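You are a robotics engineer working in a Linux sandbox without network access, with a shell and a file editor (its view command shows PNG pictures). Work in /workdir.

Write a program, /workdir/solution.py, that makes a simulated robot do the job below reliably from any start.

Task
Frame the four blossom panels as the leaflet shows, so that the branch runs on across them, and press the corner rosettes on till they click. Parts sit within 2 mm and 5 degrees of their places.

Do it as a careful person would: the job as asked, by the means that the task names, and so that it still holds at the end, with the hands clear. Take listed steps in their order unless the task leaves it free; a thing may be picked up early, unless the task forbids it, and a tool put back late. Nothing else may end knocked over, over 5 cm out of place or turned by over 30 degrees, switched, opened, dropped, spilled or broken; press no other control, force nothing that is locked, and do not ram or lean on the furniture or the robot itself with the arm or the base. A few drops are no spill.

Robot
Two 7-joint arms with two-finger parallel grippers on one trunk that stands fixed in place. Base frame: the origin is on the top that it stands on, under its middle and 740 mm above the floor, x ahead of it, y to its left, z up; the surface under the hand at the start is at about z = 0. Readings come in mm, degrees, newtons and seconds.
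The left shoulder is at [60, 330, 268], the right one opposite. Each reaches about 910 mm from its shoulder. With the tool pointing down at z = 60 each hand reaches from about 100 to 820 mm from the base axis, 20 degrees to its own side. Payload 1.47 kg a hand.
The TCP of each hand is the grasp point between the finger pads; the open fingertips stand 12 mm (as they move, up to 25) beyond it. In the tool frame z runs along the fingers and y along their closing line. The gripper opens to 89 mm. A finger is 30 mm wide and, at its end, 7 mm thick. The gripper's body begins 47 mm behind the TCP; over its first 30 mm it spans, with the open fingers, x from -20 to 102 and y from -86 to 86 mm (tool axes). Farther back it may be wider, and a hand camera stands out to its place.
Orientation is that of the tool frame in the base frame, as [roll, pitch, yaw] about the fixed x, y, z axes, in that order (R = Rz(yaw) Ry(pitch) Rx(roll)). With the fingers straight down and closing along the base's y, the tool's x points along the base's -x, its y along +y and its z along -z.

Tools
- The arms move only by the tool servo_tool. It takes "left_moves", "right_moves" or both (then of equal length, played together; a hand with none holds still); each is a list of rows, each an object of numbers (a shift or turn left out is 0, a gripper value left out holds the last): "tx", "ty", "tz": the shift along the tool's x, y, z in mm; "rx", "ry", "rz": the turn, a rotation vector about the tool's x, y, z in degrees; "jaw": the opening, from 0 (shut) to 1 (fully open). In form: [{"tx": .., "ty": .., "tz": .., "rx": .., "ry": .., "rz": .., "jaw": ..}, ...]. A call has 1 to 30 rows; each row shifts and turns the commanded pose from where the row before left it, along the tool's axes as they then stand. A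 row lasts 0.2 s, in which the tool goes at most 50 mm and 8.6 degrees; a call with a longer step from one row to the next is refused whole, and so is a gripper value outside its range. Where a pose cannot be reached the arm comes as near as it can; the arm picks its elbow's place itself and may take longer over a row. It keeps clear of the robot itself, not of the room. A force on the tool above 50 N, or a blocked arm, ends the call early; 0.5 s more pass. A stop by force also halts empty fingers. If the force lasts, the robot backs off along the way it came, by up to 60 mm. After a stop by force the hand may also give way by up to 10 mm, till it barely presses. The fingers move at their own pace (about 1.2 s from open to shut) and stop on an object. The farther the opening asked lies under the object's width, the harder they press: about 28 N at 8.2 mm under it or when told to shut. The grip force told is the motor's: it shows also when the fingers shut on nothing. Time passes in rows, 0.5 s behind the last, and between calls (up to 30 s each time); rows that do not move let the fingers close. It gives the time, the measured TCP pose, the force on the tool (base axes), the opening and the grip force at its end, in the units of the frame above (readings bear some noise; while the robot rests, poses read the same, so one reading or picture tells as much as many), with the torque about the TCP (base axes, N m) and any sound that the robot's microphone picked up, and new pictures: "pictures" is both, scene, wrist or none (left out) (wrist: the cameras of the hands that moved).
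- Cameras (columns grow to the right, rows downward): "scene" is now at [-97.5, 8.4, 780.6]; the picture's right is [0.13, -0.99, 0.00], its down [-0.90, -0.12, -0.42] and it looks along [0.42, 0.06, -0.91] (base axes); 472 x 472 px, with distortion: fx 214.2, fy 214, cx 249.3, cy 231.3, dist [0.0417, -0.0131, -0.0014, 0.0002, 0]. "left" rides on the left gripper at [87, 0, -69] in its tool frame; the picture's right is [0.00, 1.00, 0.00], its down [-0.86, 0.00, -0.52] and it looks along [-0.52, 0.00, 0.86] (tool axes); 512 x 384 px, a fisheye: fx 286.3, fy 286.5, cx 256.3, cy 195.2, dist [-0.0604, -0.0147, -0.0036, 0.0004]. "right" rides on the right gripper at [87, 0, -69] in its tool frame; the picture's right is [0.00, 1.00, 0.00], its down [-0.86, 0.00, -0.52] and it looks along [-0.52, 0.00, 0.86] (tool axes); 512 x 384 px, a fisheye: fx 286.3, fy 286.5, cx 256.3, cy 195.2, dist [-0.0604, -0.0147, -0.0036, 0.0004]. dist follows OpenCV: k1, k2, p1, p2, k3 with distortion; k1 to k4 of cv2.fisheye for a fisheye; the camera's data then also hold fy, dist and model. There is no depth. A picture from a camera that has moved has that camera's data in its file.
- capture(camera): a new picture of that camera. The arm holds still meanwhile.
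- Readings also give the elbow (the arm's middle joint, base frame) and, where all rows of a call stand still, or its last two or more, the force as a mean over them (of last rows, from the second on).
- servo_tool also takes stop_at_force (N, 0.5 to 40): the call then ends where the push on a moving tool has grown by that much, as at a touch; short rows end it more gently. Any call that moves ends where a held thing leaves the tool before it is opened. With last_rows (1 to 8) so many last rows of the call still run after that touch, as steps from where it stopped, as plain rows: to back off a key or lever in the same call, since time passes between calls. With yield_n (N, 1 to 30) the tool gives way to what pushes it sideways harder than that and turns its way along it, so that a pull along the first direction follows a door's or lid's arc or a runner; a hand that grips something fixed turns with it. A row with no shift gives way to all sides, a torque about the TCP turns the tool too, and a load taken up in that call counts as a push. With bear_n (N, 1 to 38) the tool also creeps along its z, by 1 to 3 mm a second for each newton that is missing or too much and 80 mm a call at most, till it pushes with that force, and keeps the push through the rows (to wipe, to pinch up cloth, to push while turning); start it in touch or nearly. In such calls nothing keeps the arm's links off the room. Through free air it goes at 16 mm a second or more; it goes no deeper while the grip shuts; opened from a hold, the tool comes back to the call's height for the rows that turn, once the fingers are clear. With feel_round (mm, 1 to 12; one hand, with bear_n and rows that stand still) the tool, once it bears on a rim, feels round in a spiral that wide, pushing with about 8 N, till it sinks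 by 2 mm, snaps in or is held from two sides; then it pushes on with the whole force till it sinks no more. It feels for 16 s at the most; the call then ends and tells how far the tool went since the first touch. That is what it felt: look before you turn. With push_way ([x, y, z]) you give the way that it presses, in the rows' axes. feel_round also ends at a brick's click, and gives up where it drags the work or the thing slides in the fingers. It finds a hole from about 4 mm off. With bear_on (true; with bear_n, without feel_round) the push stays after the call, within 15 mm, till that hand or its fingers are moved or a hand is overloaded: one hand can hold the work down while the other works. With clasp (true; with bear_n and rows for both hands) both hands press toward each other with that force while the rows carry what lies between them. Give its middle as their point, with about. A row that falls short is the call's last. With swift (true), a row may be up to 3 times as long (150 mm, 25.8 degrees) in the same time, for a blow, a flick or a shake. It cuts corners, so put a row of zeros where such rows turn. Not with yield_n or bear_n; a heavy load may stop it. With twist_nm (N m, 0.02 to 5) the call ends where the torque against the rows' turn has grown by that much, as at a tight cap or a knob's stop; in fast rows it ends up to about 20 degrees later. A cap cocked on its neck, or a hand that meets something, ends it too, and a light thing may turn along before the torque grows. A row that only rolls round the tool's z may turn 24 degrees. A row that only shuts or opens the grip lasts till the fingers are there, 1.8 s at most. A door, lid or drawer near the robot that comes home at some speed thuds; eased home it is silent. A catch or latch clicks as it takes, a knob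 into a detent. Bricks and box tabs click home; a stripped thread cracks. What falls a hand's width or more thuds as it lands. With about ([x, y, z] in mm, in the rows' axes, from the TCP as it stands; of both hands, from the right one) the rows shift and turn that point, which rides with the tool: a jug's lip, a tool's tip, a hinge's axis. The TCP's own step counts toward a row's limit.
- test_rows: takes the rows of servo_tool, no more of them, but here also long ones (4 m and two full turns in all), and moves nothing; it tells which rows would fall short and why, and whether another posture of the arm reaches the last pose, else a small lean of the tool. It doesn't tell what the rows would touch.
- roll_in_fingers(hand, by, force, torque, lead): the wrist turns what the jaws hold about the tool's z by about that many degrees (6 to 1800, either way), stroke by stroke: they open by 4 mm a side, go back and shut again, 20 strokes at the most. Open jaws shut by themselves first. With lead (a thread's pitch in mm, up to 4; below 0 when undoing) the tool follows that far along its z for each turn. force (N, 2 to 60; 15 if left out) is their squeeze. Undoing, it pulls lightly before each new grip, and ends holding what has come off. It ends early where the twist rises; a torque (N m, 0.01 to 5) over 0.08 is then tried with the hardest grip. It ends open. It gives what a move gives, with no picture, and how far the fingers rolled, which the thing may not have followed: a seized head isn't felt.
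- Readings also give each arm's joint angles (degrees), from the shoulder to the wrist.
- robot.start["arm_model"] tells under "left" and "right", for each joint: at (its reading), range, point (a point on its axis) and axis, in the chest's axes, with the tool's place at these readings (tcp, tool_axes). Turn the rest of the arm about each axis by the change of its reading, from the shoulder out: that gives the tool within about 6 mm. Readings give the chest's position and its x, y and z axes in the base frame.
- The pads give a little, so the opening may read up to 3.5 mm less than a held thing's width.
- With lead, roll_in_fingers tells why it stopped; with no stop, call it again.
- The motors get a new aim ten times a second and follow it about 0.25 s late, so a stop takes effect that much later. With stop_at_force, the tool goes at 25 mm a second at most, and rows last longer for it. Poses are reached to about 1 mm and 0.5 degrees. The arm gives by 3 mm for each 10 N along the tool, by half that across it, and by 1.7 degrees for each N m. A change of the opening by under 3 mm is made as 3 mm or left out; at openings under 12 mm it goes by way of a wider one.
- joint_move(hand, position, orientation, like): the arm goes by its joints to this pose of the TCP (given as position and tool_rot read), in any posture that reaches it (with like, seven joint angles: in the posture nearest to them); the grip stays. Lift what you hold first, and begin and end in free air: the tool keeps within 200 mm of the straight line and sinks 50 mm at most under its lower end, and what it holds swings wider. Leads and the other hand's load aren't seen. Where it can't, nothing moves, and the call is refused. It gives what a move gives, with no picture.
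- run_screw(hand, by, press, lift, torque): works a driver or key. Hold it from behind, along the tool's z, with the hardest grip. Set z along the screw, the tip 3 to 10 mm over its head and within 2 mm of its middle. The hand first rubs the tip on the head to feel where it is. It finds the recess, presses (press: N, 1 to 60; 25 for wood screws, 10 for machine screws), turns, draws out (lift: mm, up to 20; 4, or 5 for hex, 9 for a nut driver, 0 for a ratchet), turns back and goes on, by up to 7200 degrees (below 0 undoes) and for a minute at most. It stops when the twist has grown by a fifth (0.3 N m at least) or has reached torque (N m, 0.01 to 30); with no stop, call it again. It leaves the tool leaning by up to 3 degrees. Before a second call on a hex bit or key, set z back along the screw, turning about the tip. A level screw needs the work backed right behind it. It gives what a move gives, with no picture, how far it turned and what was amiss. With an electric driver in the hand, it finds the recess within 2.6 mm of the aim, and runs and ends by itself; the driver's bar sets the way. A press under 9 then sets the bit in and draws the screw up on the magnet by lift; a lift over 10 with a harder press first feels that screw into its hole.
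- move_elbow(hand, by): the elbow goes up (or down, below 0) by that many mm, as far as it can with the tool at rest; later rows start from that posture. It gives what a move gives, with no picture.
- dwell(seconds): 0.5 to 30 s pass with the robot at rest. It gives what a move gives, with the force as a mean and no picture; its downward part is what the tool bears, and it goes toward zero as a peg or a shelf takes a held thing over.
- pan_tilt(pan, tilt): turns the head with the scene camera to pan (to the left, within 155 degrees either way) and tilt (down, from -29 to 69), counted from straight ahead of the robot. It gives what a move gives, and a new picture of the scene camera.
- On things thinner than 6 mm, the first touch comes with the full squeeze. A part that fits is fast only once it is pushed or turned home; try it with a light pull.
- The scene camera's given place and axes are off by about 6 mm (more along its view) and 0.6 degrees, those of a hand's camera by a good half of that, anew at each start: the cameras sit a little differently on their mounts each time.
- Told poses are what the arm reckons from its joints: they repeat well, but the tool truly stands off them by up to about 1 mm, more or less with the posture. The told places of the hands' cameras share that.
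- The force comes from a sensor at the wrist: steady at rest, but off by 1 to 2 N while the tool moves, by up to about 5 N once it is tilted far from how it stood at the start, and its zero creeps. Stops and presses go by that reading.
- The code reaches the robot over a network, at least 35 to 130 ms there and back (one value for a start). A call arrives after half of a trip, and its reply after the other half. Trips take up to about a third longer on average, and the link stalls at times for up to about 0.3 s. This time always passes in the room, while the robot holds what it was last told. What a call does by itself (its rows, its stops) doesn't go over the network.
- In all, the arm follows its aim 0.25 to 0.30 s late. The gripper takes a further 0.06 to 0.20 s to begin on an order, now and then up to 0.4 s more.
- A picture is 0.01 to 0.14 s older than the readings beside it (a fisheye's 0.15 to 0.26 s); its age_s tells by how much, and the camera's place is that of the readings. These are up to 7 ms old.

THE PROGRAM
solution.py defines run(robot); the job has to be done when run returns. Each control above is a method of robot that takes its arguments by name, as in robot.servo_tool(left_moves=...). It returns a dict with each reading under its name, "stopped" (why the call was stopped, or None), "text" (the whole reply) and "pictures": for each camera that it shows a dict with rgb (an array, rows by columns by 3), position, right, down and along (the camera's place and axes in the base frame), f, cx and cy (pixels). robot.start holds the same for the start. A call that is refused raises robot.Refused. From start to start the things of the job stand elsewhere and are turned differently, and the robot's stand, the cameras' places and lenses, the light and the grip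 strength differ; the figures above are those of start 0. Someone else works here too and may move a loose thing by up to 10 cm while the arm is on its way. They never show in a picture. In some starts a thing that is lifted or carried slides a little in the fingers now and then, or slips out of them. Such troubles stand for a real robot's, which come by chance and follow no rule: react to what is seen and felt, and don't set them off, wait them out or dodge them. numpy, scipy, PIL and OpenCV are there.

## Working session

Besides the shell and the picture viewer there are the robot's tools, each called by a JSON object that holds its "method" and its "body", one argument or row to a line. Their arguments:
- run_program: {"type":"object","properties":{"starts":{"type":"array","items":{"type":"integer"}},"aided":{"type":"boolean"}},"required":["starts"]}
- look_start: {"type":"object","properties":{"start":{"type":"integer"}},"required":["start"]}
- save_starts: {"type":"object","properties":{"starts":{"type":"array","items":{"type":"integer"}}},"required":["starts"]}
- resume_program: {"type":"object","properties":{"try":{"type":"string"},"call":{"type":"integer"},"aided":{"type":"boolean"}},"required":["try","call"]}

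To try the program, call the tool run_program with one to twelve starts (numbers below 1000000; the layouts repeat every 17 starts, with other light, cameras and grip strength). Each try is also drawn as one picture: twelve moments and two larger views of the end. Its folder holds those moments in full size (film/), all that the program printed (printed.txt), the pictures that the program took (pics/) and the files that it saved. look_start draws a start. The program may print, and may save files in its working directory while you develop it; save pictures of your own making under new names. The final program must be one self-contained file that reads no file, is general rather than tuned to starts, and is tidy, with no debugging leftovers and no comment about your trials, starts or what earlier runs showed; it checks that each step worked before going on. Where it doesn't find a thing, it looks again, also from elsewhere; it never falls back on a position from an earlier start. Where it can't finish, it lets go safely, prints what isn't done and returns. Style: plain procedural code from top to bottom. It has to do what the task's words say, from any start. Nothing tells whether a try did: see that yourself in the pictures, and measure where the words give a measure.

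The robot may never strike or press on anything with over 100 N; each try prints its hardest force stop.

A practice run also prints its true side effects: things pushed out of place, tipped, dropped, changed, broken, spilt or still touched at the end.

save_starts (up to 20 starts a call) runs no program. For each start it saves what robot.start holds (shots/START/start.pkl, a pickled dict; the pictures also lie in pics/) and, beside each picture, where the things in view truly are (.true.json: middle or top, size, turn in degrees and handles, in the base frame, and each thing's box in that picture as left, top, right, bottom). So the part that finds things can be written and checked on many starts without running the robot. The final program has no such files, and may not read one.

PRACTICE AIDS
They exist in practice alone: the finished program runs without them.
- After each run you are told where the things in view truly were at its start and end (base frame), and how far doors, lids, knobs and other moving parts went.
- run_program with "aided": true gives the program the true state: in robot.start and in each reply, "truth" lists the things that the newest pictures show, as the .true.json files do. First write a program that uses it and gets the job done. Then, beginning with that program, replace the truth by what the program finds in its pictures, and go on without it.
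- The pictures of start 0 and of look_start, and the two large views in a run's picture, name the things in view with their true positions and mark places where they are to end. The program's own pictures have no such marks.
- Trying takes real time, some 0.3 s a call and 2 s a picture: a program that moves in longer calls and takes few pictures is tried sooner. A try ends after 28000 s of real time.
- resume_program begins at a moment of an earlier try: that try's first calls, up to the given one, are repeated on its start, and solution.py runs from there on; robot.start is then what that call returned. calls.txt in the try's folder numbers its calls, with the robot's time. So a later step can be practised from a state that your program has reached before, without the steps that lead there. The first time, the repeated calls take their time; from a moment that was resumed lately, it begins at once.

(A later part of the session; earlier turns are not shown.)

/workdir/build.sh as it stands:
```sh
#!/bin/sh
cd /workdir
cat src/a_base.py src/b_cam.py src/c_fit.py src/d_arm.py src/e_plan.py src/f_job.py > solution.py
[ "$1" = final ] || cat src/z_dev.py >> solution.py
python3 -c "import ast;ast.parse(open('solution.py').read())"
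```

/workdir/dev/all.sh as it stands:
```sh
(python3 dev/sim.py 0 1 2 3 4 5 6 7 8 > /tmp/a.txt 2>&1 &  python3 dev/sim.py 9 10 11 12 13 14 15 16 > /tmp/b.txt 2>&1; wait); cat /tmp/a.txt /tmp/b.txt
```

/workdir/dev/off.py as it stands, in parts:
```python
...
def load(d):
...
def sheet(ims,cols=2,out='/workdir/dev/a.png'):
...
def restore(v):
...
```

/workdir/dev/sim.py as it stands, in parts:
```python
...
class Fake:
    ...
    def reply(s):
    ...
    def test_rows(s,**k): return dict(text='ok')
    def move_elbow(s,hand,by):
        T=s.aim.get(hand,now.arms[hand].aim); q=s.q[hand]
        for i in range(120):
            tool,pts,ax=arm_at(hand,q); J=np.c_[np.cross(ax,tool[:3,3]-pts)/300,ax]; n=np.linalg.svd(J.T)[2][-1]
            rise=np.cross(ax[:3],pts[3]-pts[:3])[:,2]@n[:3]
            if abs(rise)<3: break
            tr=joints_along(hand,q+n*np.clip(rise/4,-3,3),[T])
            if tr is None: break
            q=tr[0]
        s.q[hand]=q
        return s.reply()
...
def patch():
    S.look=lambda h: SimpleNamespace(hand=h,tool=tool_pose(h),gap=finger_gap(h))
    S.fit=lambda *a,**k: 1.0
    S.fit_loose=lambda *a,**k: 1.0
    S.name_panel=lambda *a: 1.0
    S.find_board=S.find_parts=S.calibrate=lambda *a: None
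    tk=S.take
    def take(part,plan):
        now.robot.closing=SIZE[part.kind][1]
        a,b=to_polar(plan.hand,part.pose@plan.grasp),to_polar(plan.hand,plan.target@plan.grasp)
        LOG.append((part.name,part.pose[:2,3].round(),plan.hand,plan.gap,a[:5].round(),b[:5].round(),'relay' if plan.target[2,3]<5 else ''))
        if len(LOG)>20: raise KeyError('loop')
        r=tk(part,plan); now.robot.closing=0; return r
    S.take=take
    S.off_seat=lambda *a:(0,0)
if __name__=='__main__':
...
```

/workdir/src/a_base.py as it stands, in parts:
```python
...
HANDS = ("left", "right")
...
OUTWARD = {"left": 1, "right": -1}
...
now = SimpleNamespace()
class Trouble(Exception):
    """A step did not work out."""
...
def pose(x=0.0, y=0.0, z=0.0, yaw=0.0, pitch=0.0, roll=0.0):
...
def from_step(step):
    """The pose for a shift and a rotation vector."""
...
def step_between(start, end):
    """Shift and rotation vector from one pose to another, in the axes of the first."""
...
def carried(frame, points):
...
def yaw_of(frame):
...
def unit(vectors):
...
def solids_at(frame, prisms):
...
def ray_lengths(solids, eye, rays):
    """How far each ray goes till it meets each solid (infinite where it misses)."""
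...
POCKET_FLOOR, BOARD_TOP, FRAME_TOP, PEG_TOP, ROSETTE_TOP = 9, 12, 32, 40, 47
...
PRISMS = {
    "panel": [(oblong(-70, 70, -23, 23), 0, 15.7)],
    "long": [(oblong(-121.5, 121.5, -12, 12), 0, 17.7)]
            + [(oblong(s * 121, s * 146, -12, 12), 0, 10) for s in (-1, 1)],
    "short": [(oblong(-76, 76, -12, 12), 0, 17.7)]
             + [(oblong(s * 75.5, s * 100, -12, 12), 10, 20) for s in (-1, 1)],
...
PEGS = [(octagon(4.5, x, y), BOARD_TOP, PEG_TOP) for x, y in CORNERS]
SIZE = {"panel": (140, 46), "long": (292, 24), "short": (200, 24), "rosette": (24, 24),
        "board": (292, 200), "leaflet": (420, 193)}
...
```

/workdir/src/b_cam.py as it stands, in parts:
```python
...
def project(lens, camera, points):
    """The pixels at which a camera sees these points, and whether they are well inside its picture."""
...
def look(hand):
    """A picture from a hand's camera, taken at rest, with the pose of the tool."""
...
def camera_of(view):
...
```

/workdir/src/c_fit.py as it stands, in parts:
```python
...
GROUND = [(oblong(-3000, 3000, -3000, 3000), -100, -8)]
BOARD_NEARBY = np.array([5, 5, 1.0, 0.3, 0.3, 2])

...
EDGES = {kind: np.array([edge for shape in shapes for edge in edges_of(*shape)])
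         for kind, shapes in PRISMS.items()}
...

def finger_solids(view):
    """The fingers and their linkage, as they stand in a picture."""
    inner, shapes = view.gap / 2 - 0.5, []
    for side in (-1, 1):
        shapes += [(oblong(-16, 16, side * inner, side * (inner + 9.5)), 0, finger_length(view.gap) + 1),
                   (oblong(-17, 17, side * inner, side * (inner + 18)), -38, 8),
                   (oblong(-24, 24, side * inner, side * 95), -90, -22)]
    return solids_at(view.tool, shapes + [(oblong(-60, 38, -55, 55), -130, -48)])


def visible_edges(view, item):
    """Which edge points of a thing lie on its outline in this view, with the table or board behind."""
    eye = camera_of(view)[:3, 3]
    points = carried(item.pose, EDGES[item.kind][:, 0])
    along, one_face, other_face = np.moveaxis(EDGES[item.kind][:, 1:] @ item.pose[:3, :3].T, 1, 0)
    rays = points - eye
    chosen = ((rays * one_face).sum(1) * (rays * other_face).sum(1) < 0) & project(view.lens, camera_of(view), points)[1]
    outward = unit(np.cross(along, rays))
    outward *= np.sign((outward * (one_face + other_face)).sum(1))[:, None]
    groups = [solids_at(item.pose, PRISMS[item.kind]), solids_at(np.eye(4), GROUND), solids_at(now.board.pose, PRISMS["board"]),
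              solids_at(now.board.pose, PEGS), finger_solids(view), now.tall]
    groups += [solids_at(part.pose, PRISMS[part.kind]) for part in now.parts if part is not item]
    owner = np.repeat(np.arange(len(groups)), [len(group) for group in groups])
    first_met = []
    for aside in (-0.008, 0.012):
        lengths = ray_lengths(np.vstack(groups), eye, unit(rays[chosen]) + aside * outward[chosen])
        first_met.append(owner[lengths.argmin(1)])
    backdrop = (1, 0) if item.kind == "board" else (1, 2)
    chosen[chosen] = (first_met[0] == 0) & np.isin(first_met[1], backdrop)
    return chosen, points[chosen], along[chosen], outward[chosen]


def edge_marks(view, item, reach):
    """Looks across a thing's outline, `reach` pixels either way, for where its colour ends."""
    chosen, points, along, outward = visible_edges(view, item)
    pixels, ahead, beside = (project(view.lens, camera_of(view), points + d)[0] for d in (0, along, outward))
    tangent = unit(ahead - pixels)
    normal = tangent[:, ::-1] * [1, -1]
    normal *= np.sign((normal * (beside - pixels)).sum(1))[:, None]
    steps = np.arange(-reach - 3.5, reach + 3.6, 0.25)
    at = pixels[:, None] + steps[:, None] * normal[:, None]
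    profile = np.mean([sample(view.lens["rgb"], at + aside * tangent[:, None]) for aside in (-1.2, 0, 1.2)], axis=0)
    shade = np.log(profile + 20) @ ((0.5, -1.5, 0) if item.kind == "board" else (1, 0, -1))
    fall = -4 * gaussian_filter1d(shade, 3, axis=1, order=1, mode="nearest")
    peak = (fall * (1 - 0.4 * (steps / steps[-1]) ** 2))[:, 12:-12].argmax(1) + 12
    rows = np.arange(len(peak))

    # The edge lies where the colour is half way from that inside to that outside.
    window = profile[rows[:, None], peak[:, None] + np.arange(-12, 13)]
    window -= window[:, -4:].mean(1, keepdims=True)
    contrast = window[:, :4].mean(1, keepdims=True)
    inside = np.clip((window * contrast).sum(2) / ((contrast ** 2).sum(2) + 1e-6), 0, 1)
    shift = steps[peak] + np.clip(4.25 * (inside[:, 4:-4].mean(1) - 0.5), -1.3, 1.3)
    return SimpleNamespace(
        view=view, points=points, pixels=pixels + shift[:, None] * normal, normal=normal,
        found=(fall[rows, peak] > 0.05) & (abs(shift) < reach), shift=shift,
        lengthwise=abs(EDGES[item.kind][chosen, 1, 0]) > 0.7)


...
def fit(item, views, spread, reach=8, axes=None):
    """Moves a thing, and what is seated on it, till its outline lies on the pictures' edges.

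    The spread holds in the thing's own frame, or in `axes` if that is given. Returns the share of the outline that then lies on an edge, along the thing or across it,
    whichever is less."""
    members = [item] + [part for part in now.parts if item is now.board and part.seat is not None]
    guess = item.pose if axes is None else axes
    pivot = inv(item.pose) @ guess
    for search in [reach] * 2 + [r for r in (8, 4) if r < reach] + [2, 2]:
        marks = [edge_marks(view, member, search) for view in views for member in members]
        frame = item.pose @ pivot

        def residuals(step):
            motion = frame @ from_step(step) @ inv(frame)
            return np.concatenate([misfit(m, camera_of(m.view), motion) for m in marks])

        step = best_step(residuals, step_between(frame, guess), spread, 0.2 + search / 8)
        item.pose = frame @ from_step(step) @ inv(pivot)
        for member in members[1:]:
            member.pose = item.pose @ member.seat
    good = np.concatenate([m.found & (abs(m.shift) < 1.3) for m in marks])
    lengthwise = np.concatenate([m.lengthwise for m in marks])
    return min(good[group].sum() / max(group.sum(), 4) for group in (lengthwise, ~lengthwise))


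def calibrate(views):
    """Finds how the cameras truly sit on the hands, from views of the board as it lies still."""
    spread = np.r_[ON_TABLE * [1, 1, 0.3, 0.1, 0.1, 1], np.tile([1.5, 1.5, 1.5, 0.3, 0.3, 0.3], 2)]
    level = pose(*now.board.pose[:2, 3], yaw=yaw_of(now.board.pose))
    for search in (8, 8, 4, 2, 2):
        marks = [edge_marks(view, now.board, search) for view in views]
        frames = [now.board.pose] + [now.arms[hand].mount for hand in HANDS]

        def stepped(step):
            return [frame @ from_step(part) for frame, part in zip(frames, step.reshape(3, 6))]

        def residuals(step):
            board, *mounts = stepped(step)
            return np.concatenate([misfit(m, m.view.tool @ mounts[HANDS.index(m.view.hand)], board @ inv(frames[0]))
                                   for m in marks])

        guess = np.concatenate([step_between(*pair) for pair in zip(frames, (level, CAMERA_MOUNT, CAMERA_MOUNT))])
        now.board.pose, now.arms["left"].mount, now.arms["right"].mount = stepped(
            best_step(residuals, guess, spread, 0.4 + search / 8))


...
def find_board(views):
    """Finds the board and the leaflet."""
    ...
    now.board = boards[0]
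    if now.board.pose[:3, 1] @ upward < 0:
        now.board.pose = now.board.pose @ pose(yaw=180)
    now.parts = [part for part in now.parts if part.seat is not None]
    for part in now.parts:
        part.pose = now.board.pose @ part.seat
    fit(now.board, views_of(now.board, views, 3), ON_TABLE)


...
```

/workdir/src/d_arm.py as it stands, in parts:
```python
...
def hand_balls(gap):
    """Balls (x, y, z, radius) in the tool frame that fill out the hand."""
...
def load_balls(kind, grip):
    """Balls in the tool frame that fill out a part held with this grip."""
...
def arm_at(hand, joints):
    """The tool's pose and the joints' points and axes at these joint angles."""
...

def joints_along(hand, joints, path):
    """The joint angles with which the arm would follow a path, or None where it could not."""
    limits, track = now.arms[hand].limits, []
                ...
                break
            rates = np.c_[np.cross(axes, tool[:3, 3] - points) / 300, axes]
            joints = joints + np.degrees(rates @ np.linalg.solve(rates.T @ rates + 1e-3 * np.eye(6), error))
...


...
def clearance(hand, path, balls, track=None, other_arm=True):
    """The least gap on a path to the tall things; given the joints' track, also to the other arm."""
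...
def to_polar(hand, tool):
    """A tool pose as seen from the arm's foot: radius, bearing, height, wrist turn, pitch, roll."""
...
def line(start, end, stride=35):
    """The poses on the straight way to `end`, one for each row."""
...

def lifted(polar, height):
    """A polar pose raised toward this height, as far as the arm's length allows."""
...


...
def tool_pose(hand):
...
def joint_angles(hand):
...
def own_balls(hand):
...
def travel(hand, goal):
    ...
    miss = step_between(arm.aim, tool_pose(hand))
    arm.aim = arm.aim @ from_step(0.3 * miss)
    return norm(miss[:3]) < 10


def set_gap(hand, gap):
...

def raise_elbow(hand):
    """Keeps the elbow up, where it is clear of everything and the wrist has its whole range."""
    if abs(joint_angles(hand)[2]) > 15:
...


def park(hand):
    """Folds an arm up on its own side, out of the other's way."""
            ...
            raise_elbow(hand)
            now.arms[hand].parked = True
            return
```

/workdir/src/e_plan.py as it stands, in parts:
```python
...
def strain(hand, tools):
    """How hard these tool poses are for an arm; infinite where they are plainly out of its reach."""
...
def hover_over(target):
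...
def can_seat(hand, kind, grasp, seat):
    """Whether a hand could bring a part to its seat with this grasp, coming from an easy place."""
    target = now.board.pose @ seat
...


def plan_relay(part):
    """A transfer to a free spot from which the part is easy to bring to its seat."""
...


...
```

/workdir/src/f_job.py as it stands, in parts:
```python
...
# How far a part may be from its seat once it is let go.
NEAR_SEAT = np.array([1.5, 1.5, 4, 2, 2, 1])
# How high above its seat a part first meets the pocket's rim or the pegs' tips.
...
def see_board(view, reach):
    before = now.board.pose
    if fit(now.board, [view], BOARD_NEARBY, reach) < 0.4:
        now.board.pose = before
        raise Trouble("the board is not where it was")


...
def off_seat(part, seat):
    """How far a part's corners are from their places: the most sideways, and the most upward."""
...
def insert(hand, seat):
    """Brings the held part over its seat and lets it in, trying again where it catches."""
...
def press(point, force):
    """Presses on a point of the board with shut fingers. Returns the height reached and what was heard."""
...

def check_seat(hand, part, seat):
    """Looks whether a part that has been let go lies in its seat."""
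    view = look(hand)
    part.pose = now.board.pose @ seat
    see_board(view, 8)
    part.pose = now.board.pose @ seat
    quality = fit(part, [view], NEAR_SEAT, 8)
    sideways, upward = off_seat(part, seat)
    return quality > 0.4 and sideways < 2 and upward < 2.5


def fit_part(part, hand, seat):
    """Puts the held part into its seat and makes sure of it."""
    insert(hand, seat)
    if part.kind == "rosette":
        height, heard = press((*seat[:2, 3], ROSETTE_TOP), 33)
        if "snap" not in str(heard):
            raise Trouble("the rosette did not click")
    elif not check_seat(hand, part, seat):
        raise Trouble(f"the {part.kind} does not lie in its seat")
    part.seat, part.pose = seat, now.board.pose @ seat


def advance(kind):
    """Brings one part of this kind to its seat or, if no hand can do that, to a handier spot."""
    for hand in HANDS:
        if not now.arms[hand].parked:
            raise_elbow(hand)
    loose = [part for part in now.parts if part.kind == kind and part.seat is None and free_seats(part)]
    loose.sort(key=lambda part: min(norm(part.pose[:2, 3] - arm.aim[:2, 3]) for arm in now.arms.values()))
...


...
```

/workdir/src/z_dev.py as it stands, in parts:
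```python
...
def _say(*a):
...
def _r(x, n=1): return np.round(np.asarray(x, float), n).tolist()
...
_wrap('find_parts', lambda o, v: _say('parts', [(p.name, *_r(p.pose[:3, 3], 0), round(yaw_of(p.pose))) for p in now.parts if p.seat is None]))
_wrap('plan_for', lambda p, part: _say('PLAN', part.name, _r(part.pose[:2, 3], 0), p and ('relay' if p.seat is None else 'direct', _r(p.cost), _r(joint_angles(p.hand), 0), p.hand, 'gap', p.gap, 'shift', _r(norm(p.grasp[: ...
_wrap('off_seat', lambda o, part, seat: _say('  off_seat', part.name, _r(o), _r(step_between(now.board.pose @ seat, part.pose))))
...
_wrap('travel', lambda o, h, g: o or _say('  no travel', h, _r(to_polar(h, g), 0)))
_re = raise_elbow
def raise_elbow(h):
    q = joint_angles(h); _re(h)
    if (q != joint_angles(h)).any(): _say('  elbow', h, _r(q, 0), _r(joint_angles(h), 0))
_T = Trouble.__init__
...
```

View /workdir/dev/a.png

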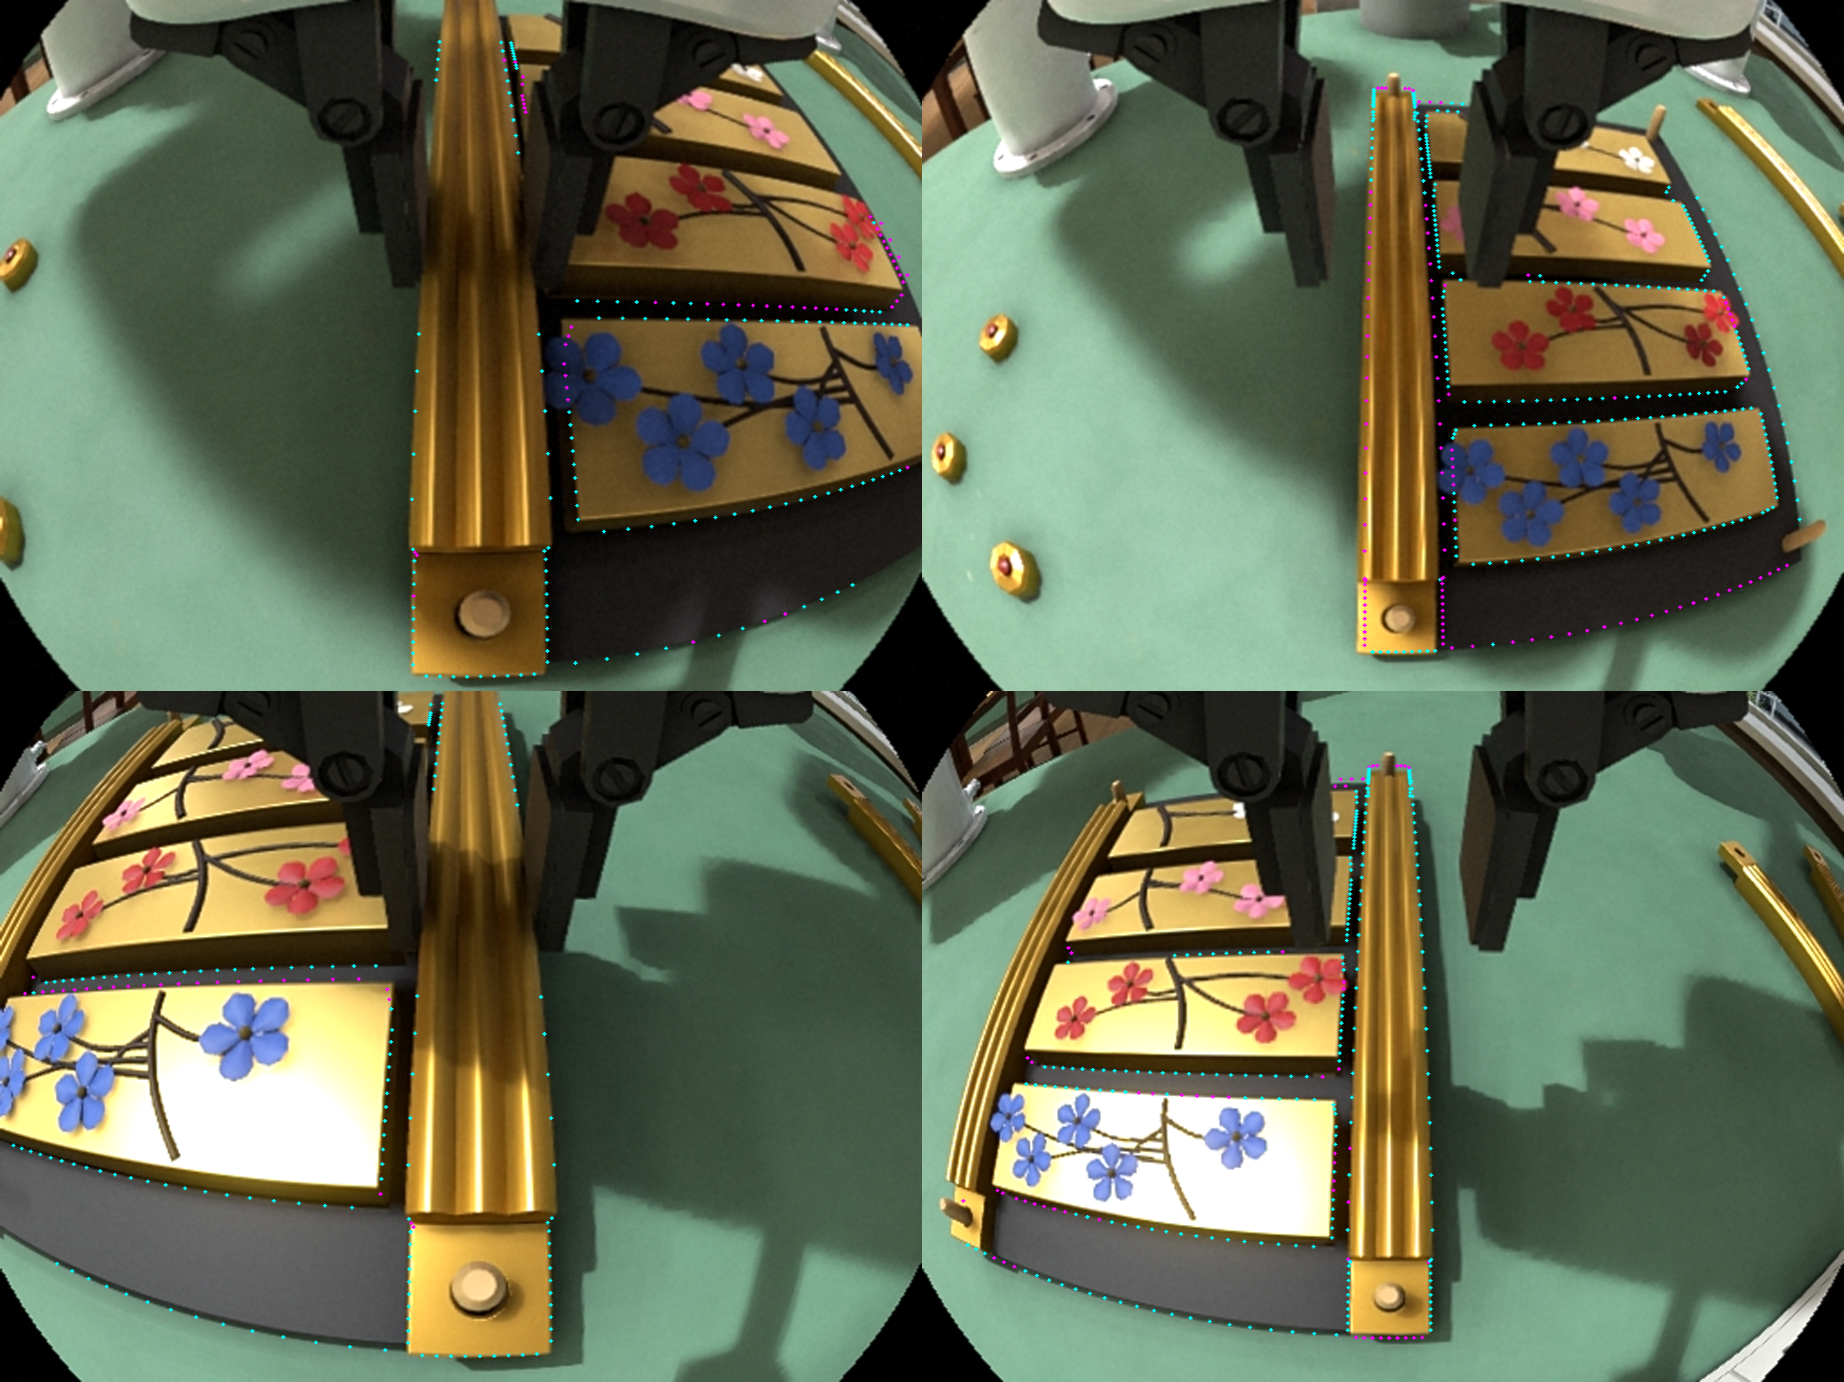

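```bash
cd /workdir && cat > dev/t2.py <<'EOF'
from off import *
V=load(glob.glob('runs/014*')[0]); B=V[16].state['board']; print(B[:3,3],yaw_of(B))
for i in list(range(18,22))+list(range(36,46))+list(range(58,62)):
    v=V[i]; restore(v)
    tip=(v.tool@[0,0,24,1])[:3]; loc=inv(B)@pose(tip[0],tip[1],20); 
    if abs(loc[:2,3]).max()>150: continue
    out='%d %s z%3.0f was %s'%(i,v.hand[0],v.tool[2,3],step_between(B@loc,now.board.pose@loc)[[0,1,2,5]].round(1))
    for sp in (BOARD_NEARBY,np.array([2,2,.3,.1,.1,.5]),np.array([1,1,.15,.05,.05,.2])):
        now.board.pose=B
        for p in now.parts:
            if p.seat is not None: p.pose=B@p.seat
        q=fit(now.board,[v],sp,6); out+=' | q%.2f %s'%(q,step_between(B@loc,now.board.pose@loc)[[0,1,2,5]].round(1))
    print(out)
EOF
python3 dev/t2.py
```

```text
[331.36 -12.98   0.22] -13.782723678875394
18 l z 86 was [ 0.  0.  0. -0.] | q0.77 [0.1 0.5 0.1 0.1] | q0.77 [0.  0.5 0.2 0.1] | q0.76 [-0.   0.5  0.1  0.1]
19 l z 46 was [0.1 0.5 0.1 0.1] | q0.96 [0.3 0.6 0.3 0.1] | q0.96 [0.2 0.6 0.3 0.1] | q0.98 [0.2 0.6 0.2 0. ]
20 l z 39 was [0.4 0.6 0.3 0.1] | q0.96 [0.2 0.7 0.4 0.1] | q0.96 [0.  0.7 0.3 0.1] | q0.98 [0.  0.8 0.2 0.1]
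21 l z104 was [0.2 0.7 0.4 0.1] | q0.90 [0.4 0.6 0.3 0.1] | q0.89 [0.3 0.5 0.3 0.1] | q0.88 [0.2 0.5 0.2 0.1]
36 r z 87 was [ 0.7 -0.  -0.2 -0.3] | q0.61 [ 0.5  0.7  0.6 -0. ] | q0.61 [ 0.4  0.6  0.5 -0. ] | q0.61 [0.3 0.7 0.2 0. ]
37 r z 46 was [ 0.6  0.7  0.4 -0. ] | q0.91 [-0.1  0.3  0.8 -0.2] | q0.69 [ 0.   0.3  0.5 -0.2] | q0.62 [ 0.4  0.3  0.1 -0.1]
38 r z 39 was [ 0.2  0.3  0.8 -0.1] | q0.82 [ 0.3  0.3  0.6 -0.1] | q0.73 [ 0.4  0.3  0.4 -0.1] | q0.68 [ 0.6  0.3  0.1 -0. ]
39 r z104 was [ 0.5  0.3  0.6 -0.1] | q0.91 [-0.2  0.9  1.5  0.1] | q0.82 [-0.7  1.1  0.5  0.1] | q0.73 [-1.   0.9  0.1  0.1]
42 r z 94 was [-0.1  0.8  1.   0. ] | q0.79 [-0.   0.6  1.2  0.4] | q0.69 [-0.1  1.2  0.2  0.4] | q0.69 [-0.3  1.2  0.1  0.2]
43 r z 83 was [-0.3 -0.7  1.3  0.2] | q0.77 [0.  0.3 1.6 0.3] | q0.62 [-0.2  1.3  0.3  0.2] | q0.59 [-0.4  1.5  0.1  0.2]
44 r z 54 was [-0.1 -0.4  1.8  0.3] | q0.64 [-0.3  0.3  1.2 -0.1] | q0.44 [-0.   1.3  0.3  0.1] | q0.43 [-0.2  1.2  0.1  0.1]
45 r z118 was [ 0.2 -0.3  1.6  0.2] | q0.72 [-0.4  1.6  0.3  0.1] | q0.73 [-0.4  1.6 -0.   0.1] | q0.73 [-0.4  1.5  0.   0. ]
58 l z 93 was [ 0.3 -0.3  0.6  0.1] | q0.81 [1.2 1.1 3.4 0.1] | q0.21 [-1.  -0.6  0.1  0. ] | q0.23 [-0.8  0.   0.   0. ]
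59 l z 84 was [1.2 0.9 3.7 0. ] | q0.84 [ 0.6 -1.2  3.1  0. ] | q0.51 [-1.  -1.2  0.1 -0. ] | q0.53 [-1.1 -1.2  0.  -0. ]
60 l z 53 was [ 0.7 -1.2  4.1  0.1] | q0.65 [ 0.2 -2.   2.1  0. ] | q0.50 [-0.3 -2.1  0.5  0. ] | q0.48 [-0.4 -2.1  0.1 -0. ]
61 l z118 was [ 0.4 -1.8  3.7  0. ] | q0.65 [ 0.5 -0.6  2.4  0. ] | q0.68 [-0.9 -0.5  0.1  0. ] | q0.68 [-0.9 -0.5  0.   0. ]
```

```bash
cd /workdir && cat > dev/t3.py <<'EOF'
from off import *
V=load(glob.glob('runs/014*')[0]); B=V[16].state['board']
ims=[]
for i,(x,y) in ((45,(300,250)),(44,(320,240)),(58,(200,240)),(61,(200,250))):
    v=V[i]; restore(v); now.board.pose=B
    for p in now.parts:
        if p.seat is not None: p.pose=B@p.seat
    sc=5
    im=cv2.resize(np.clip((v.lens['rgb']/255.)**.6*255,0,255).astype(np.uint8),None,fx=sc,fy=sc,interpolation=cv2.INTER_CUBIC)
    for p in [now.board]+[p for p in now.parts if p.seat is not None]:
        m=edge_marks(v,p,6)
        for u,u0 in zip(m.pixels,m.pixels-m.shift[:,None]*m.normal):
            cv2.circle(im,tuple((((u0+.5)*sc-.5)*8).round().astype(int)),14,(255,0,0),-1,cv2.LINE_AA,3)
            cv2.circle(im,tuple((((u+.5)*sc-.5)*8).round().astype(int)),14,(0,255,255),-1,cv2.LINE_AA,3)
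    ims.append(im[::-1,::-1][(y-65)*sc:(y+65)*sc,(x-90)*sc:(x+90)*sc])
sheet(ims)
print(V[45].lens['rgb'][::-1,::-1][280,282:302].T)
EOF
python3 dev/t3.py
```

```text
[[79 77 73 49 23  5  2  3  3  4  4  9 16 23 41 65 74 76 75 75]
 [54 53 50 32 12  0  0  1  0  1  0  2  6 12 26 49 55 57 57 57]
 [17 18 20  9  0  0  0  0  0  1  0  0  0  0  8 24 28 29 30 36]]
```

View /workdir/dev/a.png

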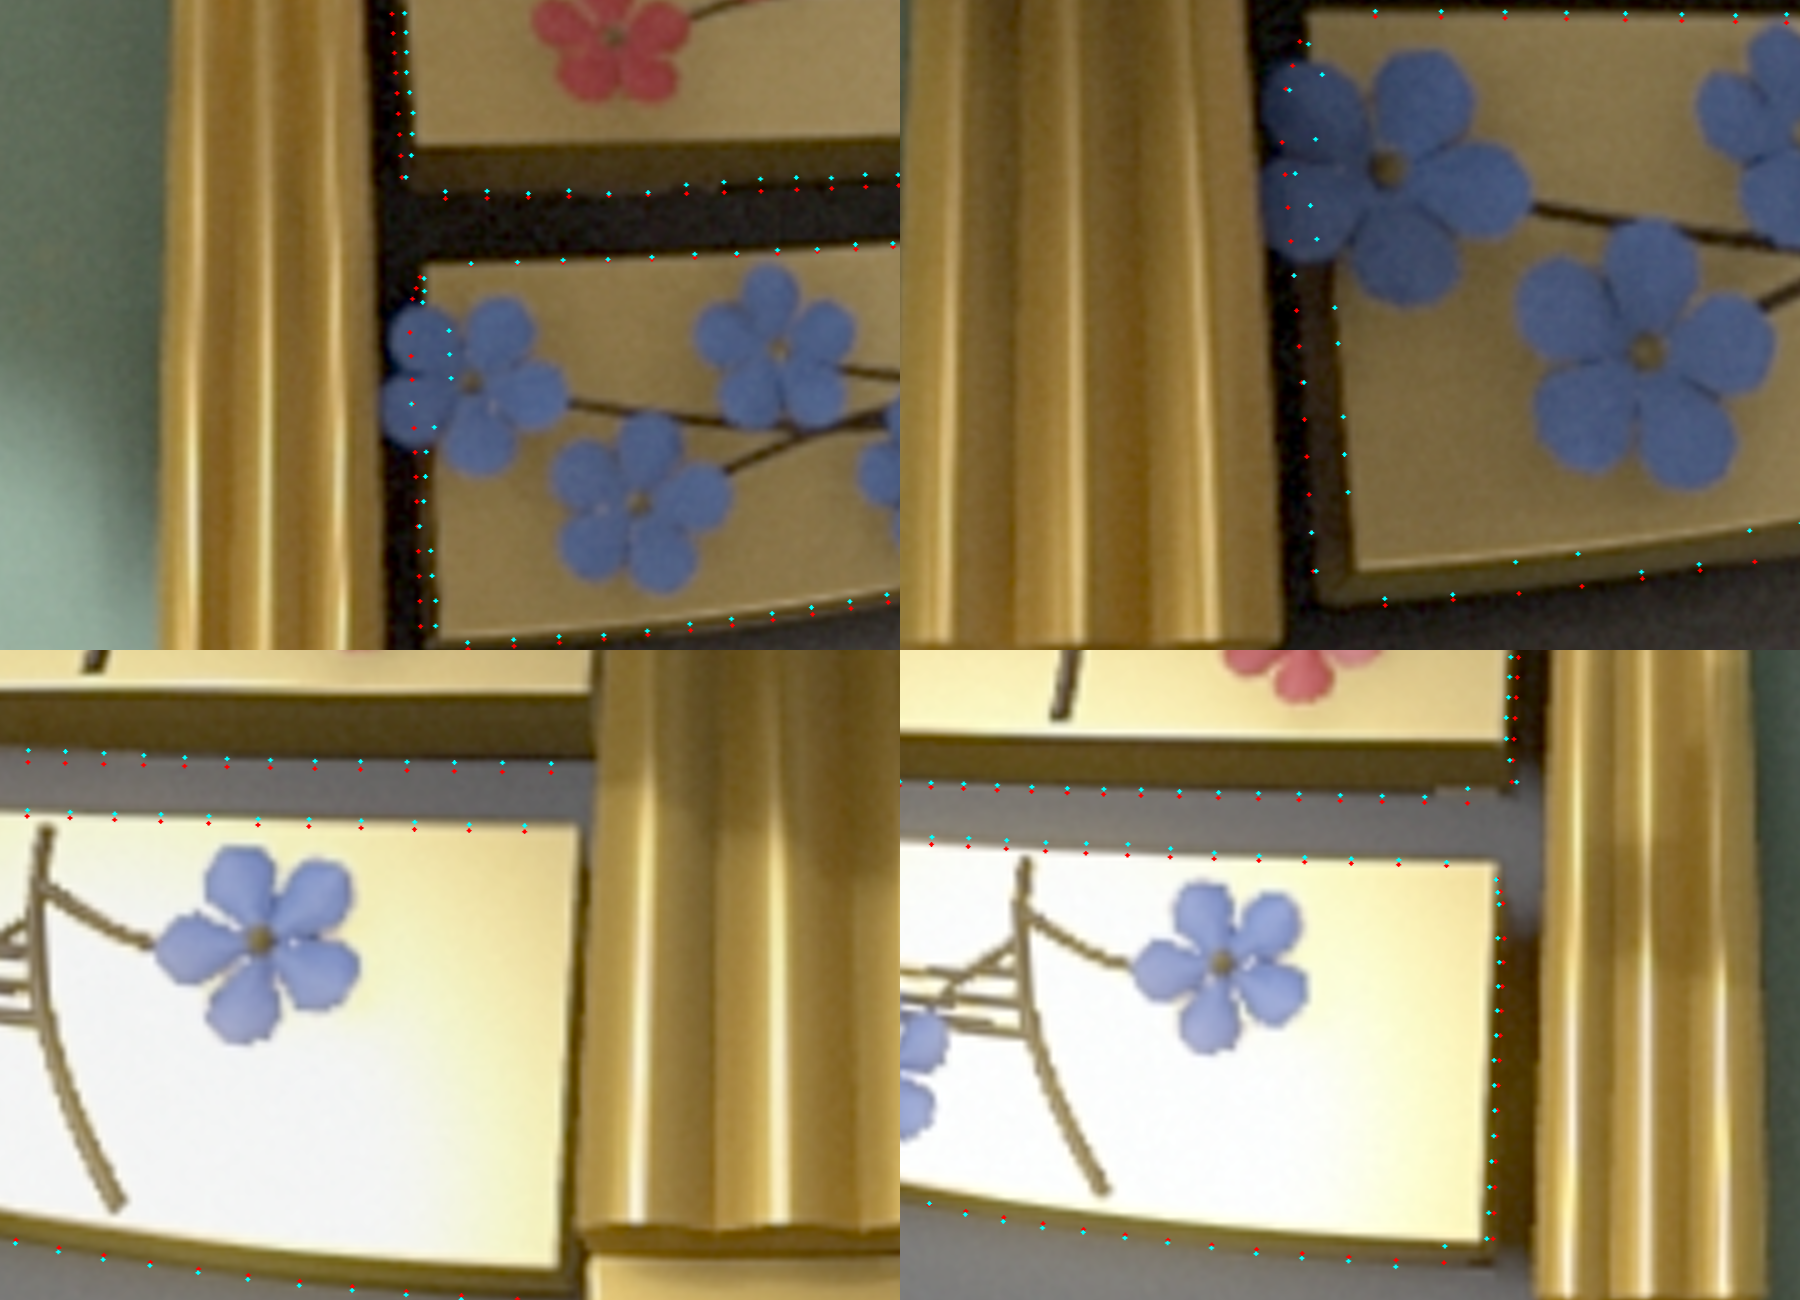

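```bash
cd /workdir && python3 - <<'EOF'
s=open('src/c_fit.py').read()
a=s.index('def visible_edges('); b=s.index('def edge_marks(')
s=s[:a]+'''def is_sunk(item):
    """A panel in its pocket shows by its bright top face alone; all else by its colour's outline."""
    return item.kind == "panel" and item.seat is not None


def visible_edges(view, item):
    """Which edge points of a thing lie on its outline in this view, with the table or board behind."""
    eye = camera_of(view)[:3, 3]
    points = carried(item.pose, EDGES[item.kind][:, 0])
    along, one_face, other_face = np.moveaxis(EDGES[item.kind][:, 1:] @ item.pose[:3, :3].T, 1, 0)
    rays = points - eye
    chosen = other_face[:, 2] > 0.9 if is_sunk(item) else (rays * one_face).sum(1) * (rays * other_face).sum(1) < 0
    chosen &= project(view.lens, camera_of(view), points)[1]
    outward = unit(np.cross(along, rays))
    outward *= np.sign((outward * (one_face + other_face * (not is_sunk(item)))).sum(1))[:, None]
    groups = [solids_at(item.pose, PRISMS[item.kind]), solids_at(np.eye(4), GROUND),
              solids_at(now.board.pose, PRISMS["board"]), solids_at(now.board.pose, PEGS), finger_solids(view), now.tall]
    groups += [solids_at(part.pose, PRISMS[part.kind]) for part in now.parts if part is not item]
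    owner = np.repeat(np.arange(len(groups)), [len(group) for group in groups])
    inside, outside = (owner[ray_lengths(np.vstack(groups), eye, unit(rays[chosen]) + aside * outward[chosen]).argmin(1)]
                       for aside in (-0.008, 0.012))
    backdrop = (0, 1) if item.kind == "board" else (0, 2) if is_sunk(item) else (1, 2)
    chosen[chosen] = (inside == 0) & np.isin(outside, backdrop)
    return chosen, points[chosen], along[chosen], outward[chosen]


'''+s[b:]
s=s.replace('''    shade = np.log(profile + 20) @ ((0.5, -1.5, 0) if item.kind == "board" else (1, 0, -1))
''','''    if is_sunk(item):
        shade = np.sqrt(profile) @ (0.1, 0.1, 0)
    else:
        shade = np.log(profile + 12) @ ((0.5, -1.5, 0) if item.kind == "board" else (1, 0, -1))
''')
s=s.replace('''    The spread holds in the thing's own frame, or in `axes` if that is given. Returns the share of the outline that then lies on an edge, along the thing or across it,
    whichever is less."""''','''    The spread holds in the thing's own frame, or in `axes` if that is given. Returns the share of
    the outline that then lies on an edge, along the thing or across it, whichever is less."""''')
open('src/c_fit.py','w').write(s)
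EOF
./build.sh; python3 dev/t2.py; cat > dev/t3.py <<'EOF'
from off import *
V=load(glob.glob('runs/014*')[0]); B=V[16].state['board']
# free fit of each seated panel relative to the board-only fit
for i in (27,33,36,37,39,42,45,58,61):
    v=V[i]; restore(v); now.board.pose=B
    sp=[p for p in now.parts if p.seat is not None and p.kind=='panel']
    out='%d %s '%(i,v.hand[0])
    for p in sp:
        p.pose=B@p.seat
    for p in sp:
        if len(edge_marks(v,p,2).shift)<25: continue
        q=fit(p,[v],np.array([2,2,3,.1,.1,.5]),4); out+=' | %s q%.2f %s'%(p.name,q,step_between(B@p.seat,p.pose)[[0,1,2]].round(1))
    print(out)
EOF
python3 dev/t3.py
```

```text
[331.36 -12.98   0.22] -13.782723678875394
18 l z 86 was [ 0.  0.  0. -0.] | q0.77 [0.1 0.5 0.1 0.1] | q0.77 [0.  0.5 0.2 0.1] | q0.76 [-0.   0.5  0.1  0.1]
19 l z 46 was [0.1 0.5 0.1 0.1] | q0.96 [0.3 0.6 0.3 0.1] | q0.98 [0.2 0.6 0.3 0.1] | q1.00 [0.2 0.6 0.2 0. ]
20 l z 39 was [0.4 0.6 0.3 0.1] | q0.96 [0.2 0.7 0.4 0.1] | q0.98 [0.  0.7 0.3 0.1] | q0.98 [0.  0.8 0.2 0.1]
21 l z104 was [0.2 0.7 0.4 0.1] | q0.91 [0.4 0.6 0.3 0.1] | q0.91 [0.3 0.6 0.3 0.1] | q0.91 [0.2 0.6 0.2 0.1]
36 r z 87 was [ 0.7 -0.  -0.2 -0.3] | q0.95 [ 0.5  0.4  0.3 -0. ] | q0.94 [ 0.4  0.4  0.3 -0. ] | q0.94 [0.3 0.4 0.2 0. ]
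37 r z 46 was [ 0.6  0.7  0.4 -0. ] | q0.90 [ 0.3  0.1  0.4 -0.1] | q0.90 [ 0.2  0.1  0.4 -0.2] | q0.90 [ 0.2  0.2  0.2 -0.1]
38 r z 39 was [ 0.2  0.3  0.8 -0.1] | q0.90 [ 0.6  0.1  0.2 -0.1] | q0.90 [ 0.6  0.1  0.2 -0.1] | q0.90 [ 0.6  0.1  0.2 -0.1]
39 r z104 was [ 0.5  0.3  0.6 -0.1] | q0.95 [-0.1  0.6  0.9  0.1] | q0.93 [-0.2  0.5  0.5  0. ] | q0.87 [-0.3  0.5  0.2  0.1]
42 r z 94 was [-0.1  0.8  1.   0. ] | q0.91 [-0.1  0.   1.1  0.1] | q0.89 [-0.1  0.8  0.5  0.1] | q0.89 [-0.2  1.1  0.2  0. ]
43 r z 83 was [-0.3 -0.7  1.3  0.2] | q0.89 [ 0.1 -0.2  1.4  0.1] | q0.87 [0.1 0.9 0.6 0.2] | q0.81 [-0.1  1.3  0.2  0.1]
44 r z 54 was [-0.1 -0.4  1.8  0.3] | q0.66 [ 0.1 -0.6  0.9  0.2] | q0.67 [-0.  -0.5  0.6  0.2] | q0.65 [-0.3 -0.2  0.2  0.1]
45 r z118 was [ 0.2 -0.3  1.6  0.2] | q0.92 [ 0.3 -0.4  1.6  0. ] | q0.91 [ 0.2 -0.2  0.6  0.1] | q0.87 [ 0.1 -0.   0.2  0.1]
58 l z 93 was [ 0.3 -0.3  0.6  0.1] | q0.39 [-1.2 -0.3 -0.3  0.3] | q0.41 [-1.  -0.2 -0.1  0.2] | q0.39 [-0.8 -0.2 -0.   0.1]
59 l z 84 was [1.2 0.9 3.7 0. ] | q0.80 [ 0.9 -0.   2.4  0. ] | q0.55 [-0.9 -0.  -0.   0.1] | q0.55 [-0.8  0.  -0.   0. ]
60 l z 53 was [ 0.7 -1.2  4.1  0.1] | q0.72 [ 0.9 -0.2  1.9 -0.1] | q0.61 [-0.7 -0.1  0.1 -0.1] | q0.61 [-0.8 -0.1  0.  -0.1]
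61 l z118 was [ 0.4 -1.8  3.7  0. ] | q0.70 [-0.2  0.3  0.4 -0.1] | q0.70 [-0.3  0.2  0.  -0.1] | q0.70 [-0.3  0.2  0.  -0. ]
27 l  | red q1.00 [ 0.4 -0.8  0.4]
33 r  | red q0.92 [ 0.5 -0.5  0.2] | pink q1.00 [ 0.6 -0.8  0.4]
36 r  | white q0.97 [ 0.2 -0.4  0.7] | red q0.85 [ 0.6 -0.  -0. ] | pink q0.92 [ 0.5 -0.7  0.9]
37 r  | red q0.77 [ 0.4 -0.1 -0.1]
39 r  | white q1.00 [ 0.5 -0.6  1.1] | red q0.86 [0.3 0.4 0.9] | pink q0.92 [ 0.6 -0.5  0.9]
42 r  | red q0.69 [0.1 0.5 1.2] | blue q0.87 [-1.3 -0.2  2.3]
45 r  | red q0.85 [-0.3 -0.1  1.5] | pink q1.00 [-0.2 -1.4  1.3] | blue q0.77 [-0.4 -0.4  1.7]
58 l  | blue q1.00 [-0.4  0.7 -0.8]
61 l  | white q1.00 [ 0.6 -0.1  0.1] | red q0.85 [0.2 0.5 0.8] | pink q1.00 [0.3 0.  0. ] | blue q1.00 [-0.   0.5 -0.9]
```

```bash
cd /workdir && python3 - <<'EOF'
s=open('src/c_fit.py').read()
s=s.replace('BOARD_NEARBY = np.array([5, 5, 1.0, 0.3, 0.3, 2])','BOARD_NEARBY = np.array([4, 4, 0.3, 0.1, 0.1, 1.5])')
s=s.replace('''    good = np.concatenate([m.found & (abs(m.shift) < 1.3) for m in marks])''','''    marks = [edge_marks(view, member, 3) for view in views for member in members]
    good = np.concatenate([m.found & (abs(m.shift) < 2) for m in marks])''')
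s=s.replace("if r < reach] + [2, 2]:","if r < reach] + [3, 2]:")
open('src/c_fit.py','w').write(s)

s=open('src/d_arm.py').read()
s=s.replace('''def joints_along(hand, joints, path):
    """The joint angles with which the arm would follow a path, or None where it could not."""''','''def joints_along(hand, joints, path, free=np.ones(7)):
    """The angles with which the free joints would follow a path, or None where they could not."""''')
s=s.replace("rates = np.c_[np.cross(axes, tool[:3, 3] - points) / 300, axes]","rates = np.c_[np.cross(axes, tool[:3, 3] - points) / 300, axes] * free[:, None]")
s=s.replace('''def lifted(''','''def upright(hand, tool):
    """The joint angles for a tool pose with the elbow straight up; None where there are none."""
    _, bearing, _, turn, _, _ = to_polar(hand, tool)
    joints = np.array([-OUTWARD[hand] * bearing, 0, 0, 130, 0, 50, OUTWARD[hand] * np.clip(turn, -160, 160)])
    track = joints_along(hand, joints, line(arm_at(hand, joints)[0], tool, 60), np.arange(7) != 2)
    return track and track[-1]


def lifted(''')
a=s.index('def raise_elbow('); b=s.index('def park(')
s=s[:a]+'''def straighten(hand):
    """Undoes the twist that builds up in the upper arm, so that the elbow is up and no joint runs out."""
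    aim, joints = now.arms[hand].aim, joint_angles(hand)
    goal = upright(hand, aim)
    if goal is None or abs(joints[2]) < 12 or abs(goal[6] - joints[6]) > 120:
        return
    track = list(np.linspace(joints, goal, 12))
    path = [arm_at(hand, between)[0] for between in track]
    lowest = min(tool[2, 3] for tool in path)
    if clearance(hand, path, own_balls(hand), track) > 8 and lowest > min(aim[2, 3] - 6, 110):
        turn = Rotation.from_matrix(aim[:3, :3]).as_euler("xyz", degrees=True)
        try:
            now.read = now.robot.joint_move(
                hand=hand, position=aim[:3, 3].tolist(), orientation=turn.tolist(), like=goal.tolist())
        except now.robot.Refused:
            pass


'''+s[b:]
s=s.replace('''            raise_elbow(hand)
            now.arms[hand].parked = True''','''            now.arms[hand].parked = True''')
s=s.replace('''    arm.aim = arm.aim @ from_step(0.3 * miss)
    return''','''    arm.aim = arm.aim @ from_step(0.3 * miss)
    if arm.load is None:
        straighten(hand)
    return''')
open('src/d_arm.py','w').write(s)

s=open('src/e_plan.py').read()
a=s.index('    """Whether a hand could bring a part to its seat with this grasp'); b=s.index('def plan_relay(')
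s=s[:a]+'''    """Whether a hand could hold a part at its seat with this grasp."""
    target = now.board.pose @ seat
    loaded = np.vstack([hand_balls(SIZE[kind][1] + 8), load_balls(kind, inv(grasp))])
    tools = [hover_over(target) @ grasp, target @ grasp]
    if not np.isfinite(strain(hand, tools[1])) or clearance(hand, tools, loaded) < 4:
        return False
    track = [upright(hand, tool) for tool in tools]
    return all(joints is not None for joints in track) and clearance(hand, tools, loaded, track, other_arm=False) >= 5


'''+s[b:]
open('src/e_plan.py','w').write(s)

s=open('src/f_job.py').read()
s=s.replace('''    before = now.board.pose
    if fit(now.board, [view], BOARD_NEARBY, reach) < 0.4:
        now.board.pose = before
''','''    level = pose(*now.board.pose[:2, 3], yaw=yaw_of(now.board.pose))
    put_board(level)
    if fit(now.board, [view], BOARD_NEARBY, reach) < 0.4:
        put_board(level)
''')
a=s.index('def check_seat('); b=s.index('def advance(')
s=s[:a]+'''def check_seat(hand, part, seat):
    """Looks whether a part that has been let go lies in its seat."""
    view = look(hand)
    part.pose = now.board.pose @ seat
    see_board(view, 8)
    part.seat, part.pose = seat, now.board.pose @ seat
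    quality = fit(part, [view], NEAR_SEAT[part.kind], 8)
    part.seat = None
    sideways, upward = off_seat(part, seat)
    return quality > 0.4 and sideways < 2 and upward < 2.5


def fit_part(part, hand, seat):
    """Puts the held part into its seat and makes sure of it."""
    insert(hand, seat)
    if part.kind == "rosette":
        height, heard = press((*seat[:2, 3], ROSETTE_TOP), 33)
        if "snap" not in str(heard):
            raise Trouble("the rosette did not click")
    elif not check_seat(hand, part, seat):
        raise Trouble(f"the {part.kind} does not lie in its seat")
    elif part.kind != "panel":
        spot = carried(inv(now.board.pose), (now.arms[hand].aim @ [0, 0, 25, 1])[:3])
        if press((*spot[:2], FRAME_TOP), 10)[0] > FRAME_TOP + 2:
            raise Trouble(f"the {part.kind} stands proud")
    part.seat, part.pose = seat, now.board.pose @ seat


'''+s[b:]
s=s.replace('NEAR_SEAT = np.array([1.5, 1.5, 4, 2, 2, 1])','''NEAR_SEAT = {"panel": np.array([2, 2, 2, 2, 1, 1]), "long": np.array([2, 2, 0.3, 0.3, 0.3, 1])}
NEAR_SEAT["short"] = NEAR_SEAT["long"]''')
s=s.replace('''    for hand in HANDS:
        if not now.arms[hand].parked:
            raise_elbow(hand)
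    loose''','''    for hand in HANDS:
        straighten(hand)
    loose''')
open('src/f_job.py','w').write(s)
s=open('src/c_fit.py').read()
s=s.replace('''        item.pose = frame @ from_step(step) @ inv(pivot)
        for member in members[1:]:
            member.pose = item.pose @ member.seat
''','''        item.pose = frame @ from_step(step) @ inv(pivot)
        if item is now.board:
            put_board(item.pose)
''')
s=s.replace('''def finger_solids(''','''def put_board(frame):
    """Notes where the board is, and with it what is seated on it."""
    now.board.pose = frame
    for part in now.parts:
        if part.seat is not None:
            part.pose = frame @ part.seat


def finger_solids(''')
s=s.replace('''    if now.board.pose[:3, 1] @ upward < 0:
        now.board.pose = now.board.pose @ pose(yaw=180)
    now.parts = [part for part in now.parts if part.seat is not None]
    for part in now.parts:
        part.pose = now.board.pose @ part.seat
''','''    now.parts = [part for part in now.parts if part.seat is not None]
    put_board(now.board.pose @ pose(yaw=180 * (now.board.pose[:3, 1] @ upward < 0)))
''')
open('src/c_fit.py','w').write(s)
s=open('src/z_dev.py').read()
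s=s.replace("_re = raise_elbow\ndef raise_elbow(h):","_re = straighten\ndef straighten(h):").replace("if (q != joint_angles(h)).any(): _say('  elbow', h, _r(q, 0), _r(joint_angles(h), 0))","if abs(q[2]) > 12: _say('  elbow', h, *q.round().astype(int), '->', *joint_angles(h).round().astype(int), _r(step_between(now.arms[h].aim, tool_pose(h))), now.read['stopped'] or '')")
s=s.replace("_r(joint_angles(p.hand), 0), ","")
open('src/z_dev.py','w').write(s)
s=open('dev/sim.py').read()
s=s.replace("    def move_elbow(","    def joint_move(s,hand,position,orientation,like):\n        s.q[hand]=np.array(like); return s.reply()\n    def move_elbow(")
s=s.replace("    S.off_seat=","    pr=S.press; S.press=lambda p,f:(p[2],pr(p,f)[1])\n    S.off_seat=")
open('dev/sim.py','w').write(s)
EOF
./build.sh final; sh dev/all.sh | grep -E "cpu|relay|Error"; ./build.sh
```

```text
0 (10, 5) cpu 9 sim 443 bad 0 
1 (10, 5) cpu 3 sim 476 bad 0 
2 (10, 5) cpu 7 sim 444 bad 0 
3 (10, 6) cpu 2 sim 456 bad 0 
4 (10, 6) cpu 7 sim 491 bad 0 
     rosette [ 135. -412.] right 39 [ 114.  -45.   31. -118.  -42.] [429. -52.  31.  37. -42.] relay
5 (10, 5) cpu 5 sim 468 bad 0 
6 (10, 5) cpu 7 sim 489 bad 0 
7 (10, 6) cpu 3 sim 478 bad 0 
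8 (10, 6) cpu 4 sim 512 bad 0 
     pink [109. -14.] right 61 [373.  79.  32. -11.  12.] [344.  70.  32.  19.  12.] relay
9 (9, 5) cpu 5 sim 477 bad 0 
10 (7, 6) cpu 10 sim 462 bad 0 
     white [ 203. -307.] right 61 [198.  14.  32.  14.  12.] [263.  15.  32. -30.  12.] relay
11 (10, 6) cpu 5 sim 287 bad 8 FAIL Trouble('no way to lay the short down')
     short [139. 351.] left 39 [ 102.   38.   40. -131.  -42.] [404.   5.  40.  55. -42.] relay
12 (10, 5) cpu 3 sim 442 bad 0 
13 (10, 6) cpu 2 sim 470 bad 0 
14 (7, 6) cpu 12 sim 399 bad 0 FAIL Trouble('no rosette found that a hand can take')
15 (10, 6) cpu 2 sim 450 bad 0 
16 (10, 6) cpu 3 sim 491 bad 0 
     red [ 616. -153.] left 61 [684. -44.  34.  33. -30.] [619. -52.  34. -38. -30.] relay
```

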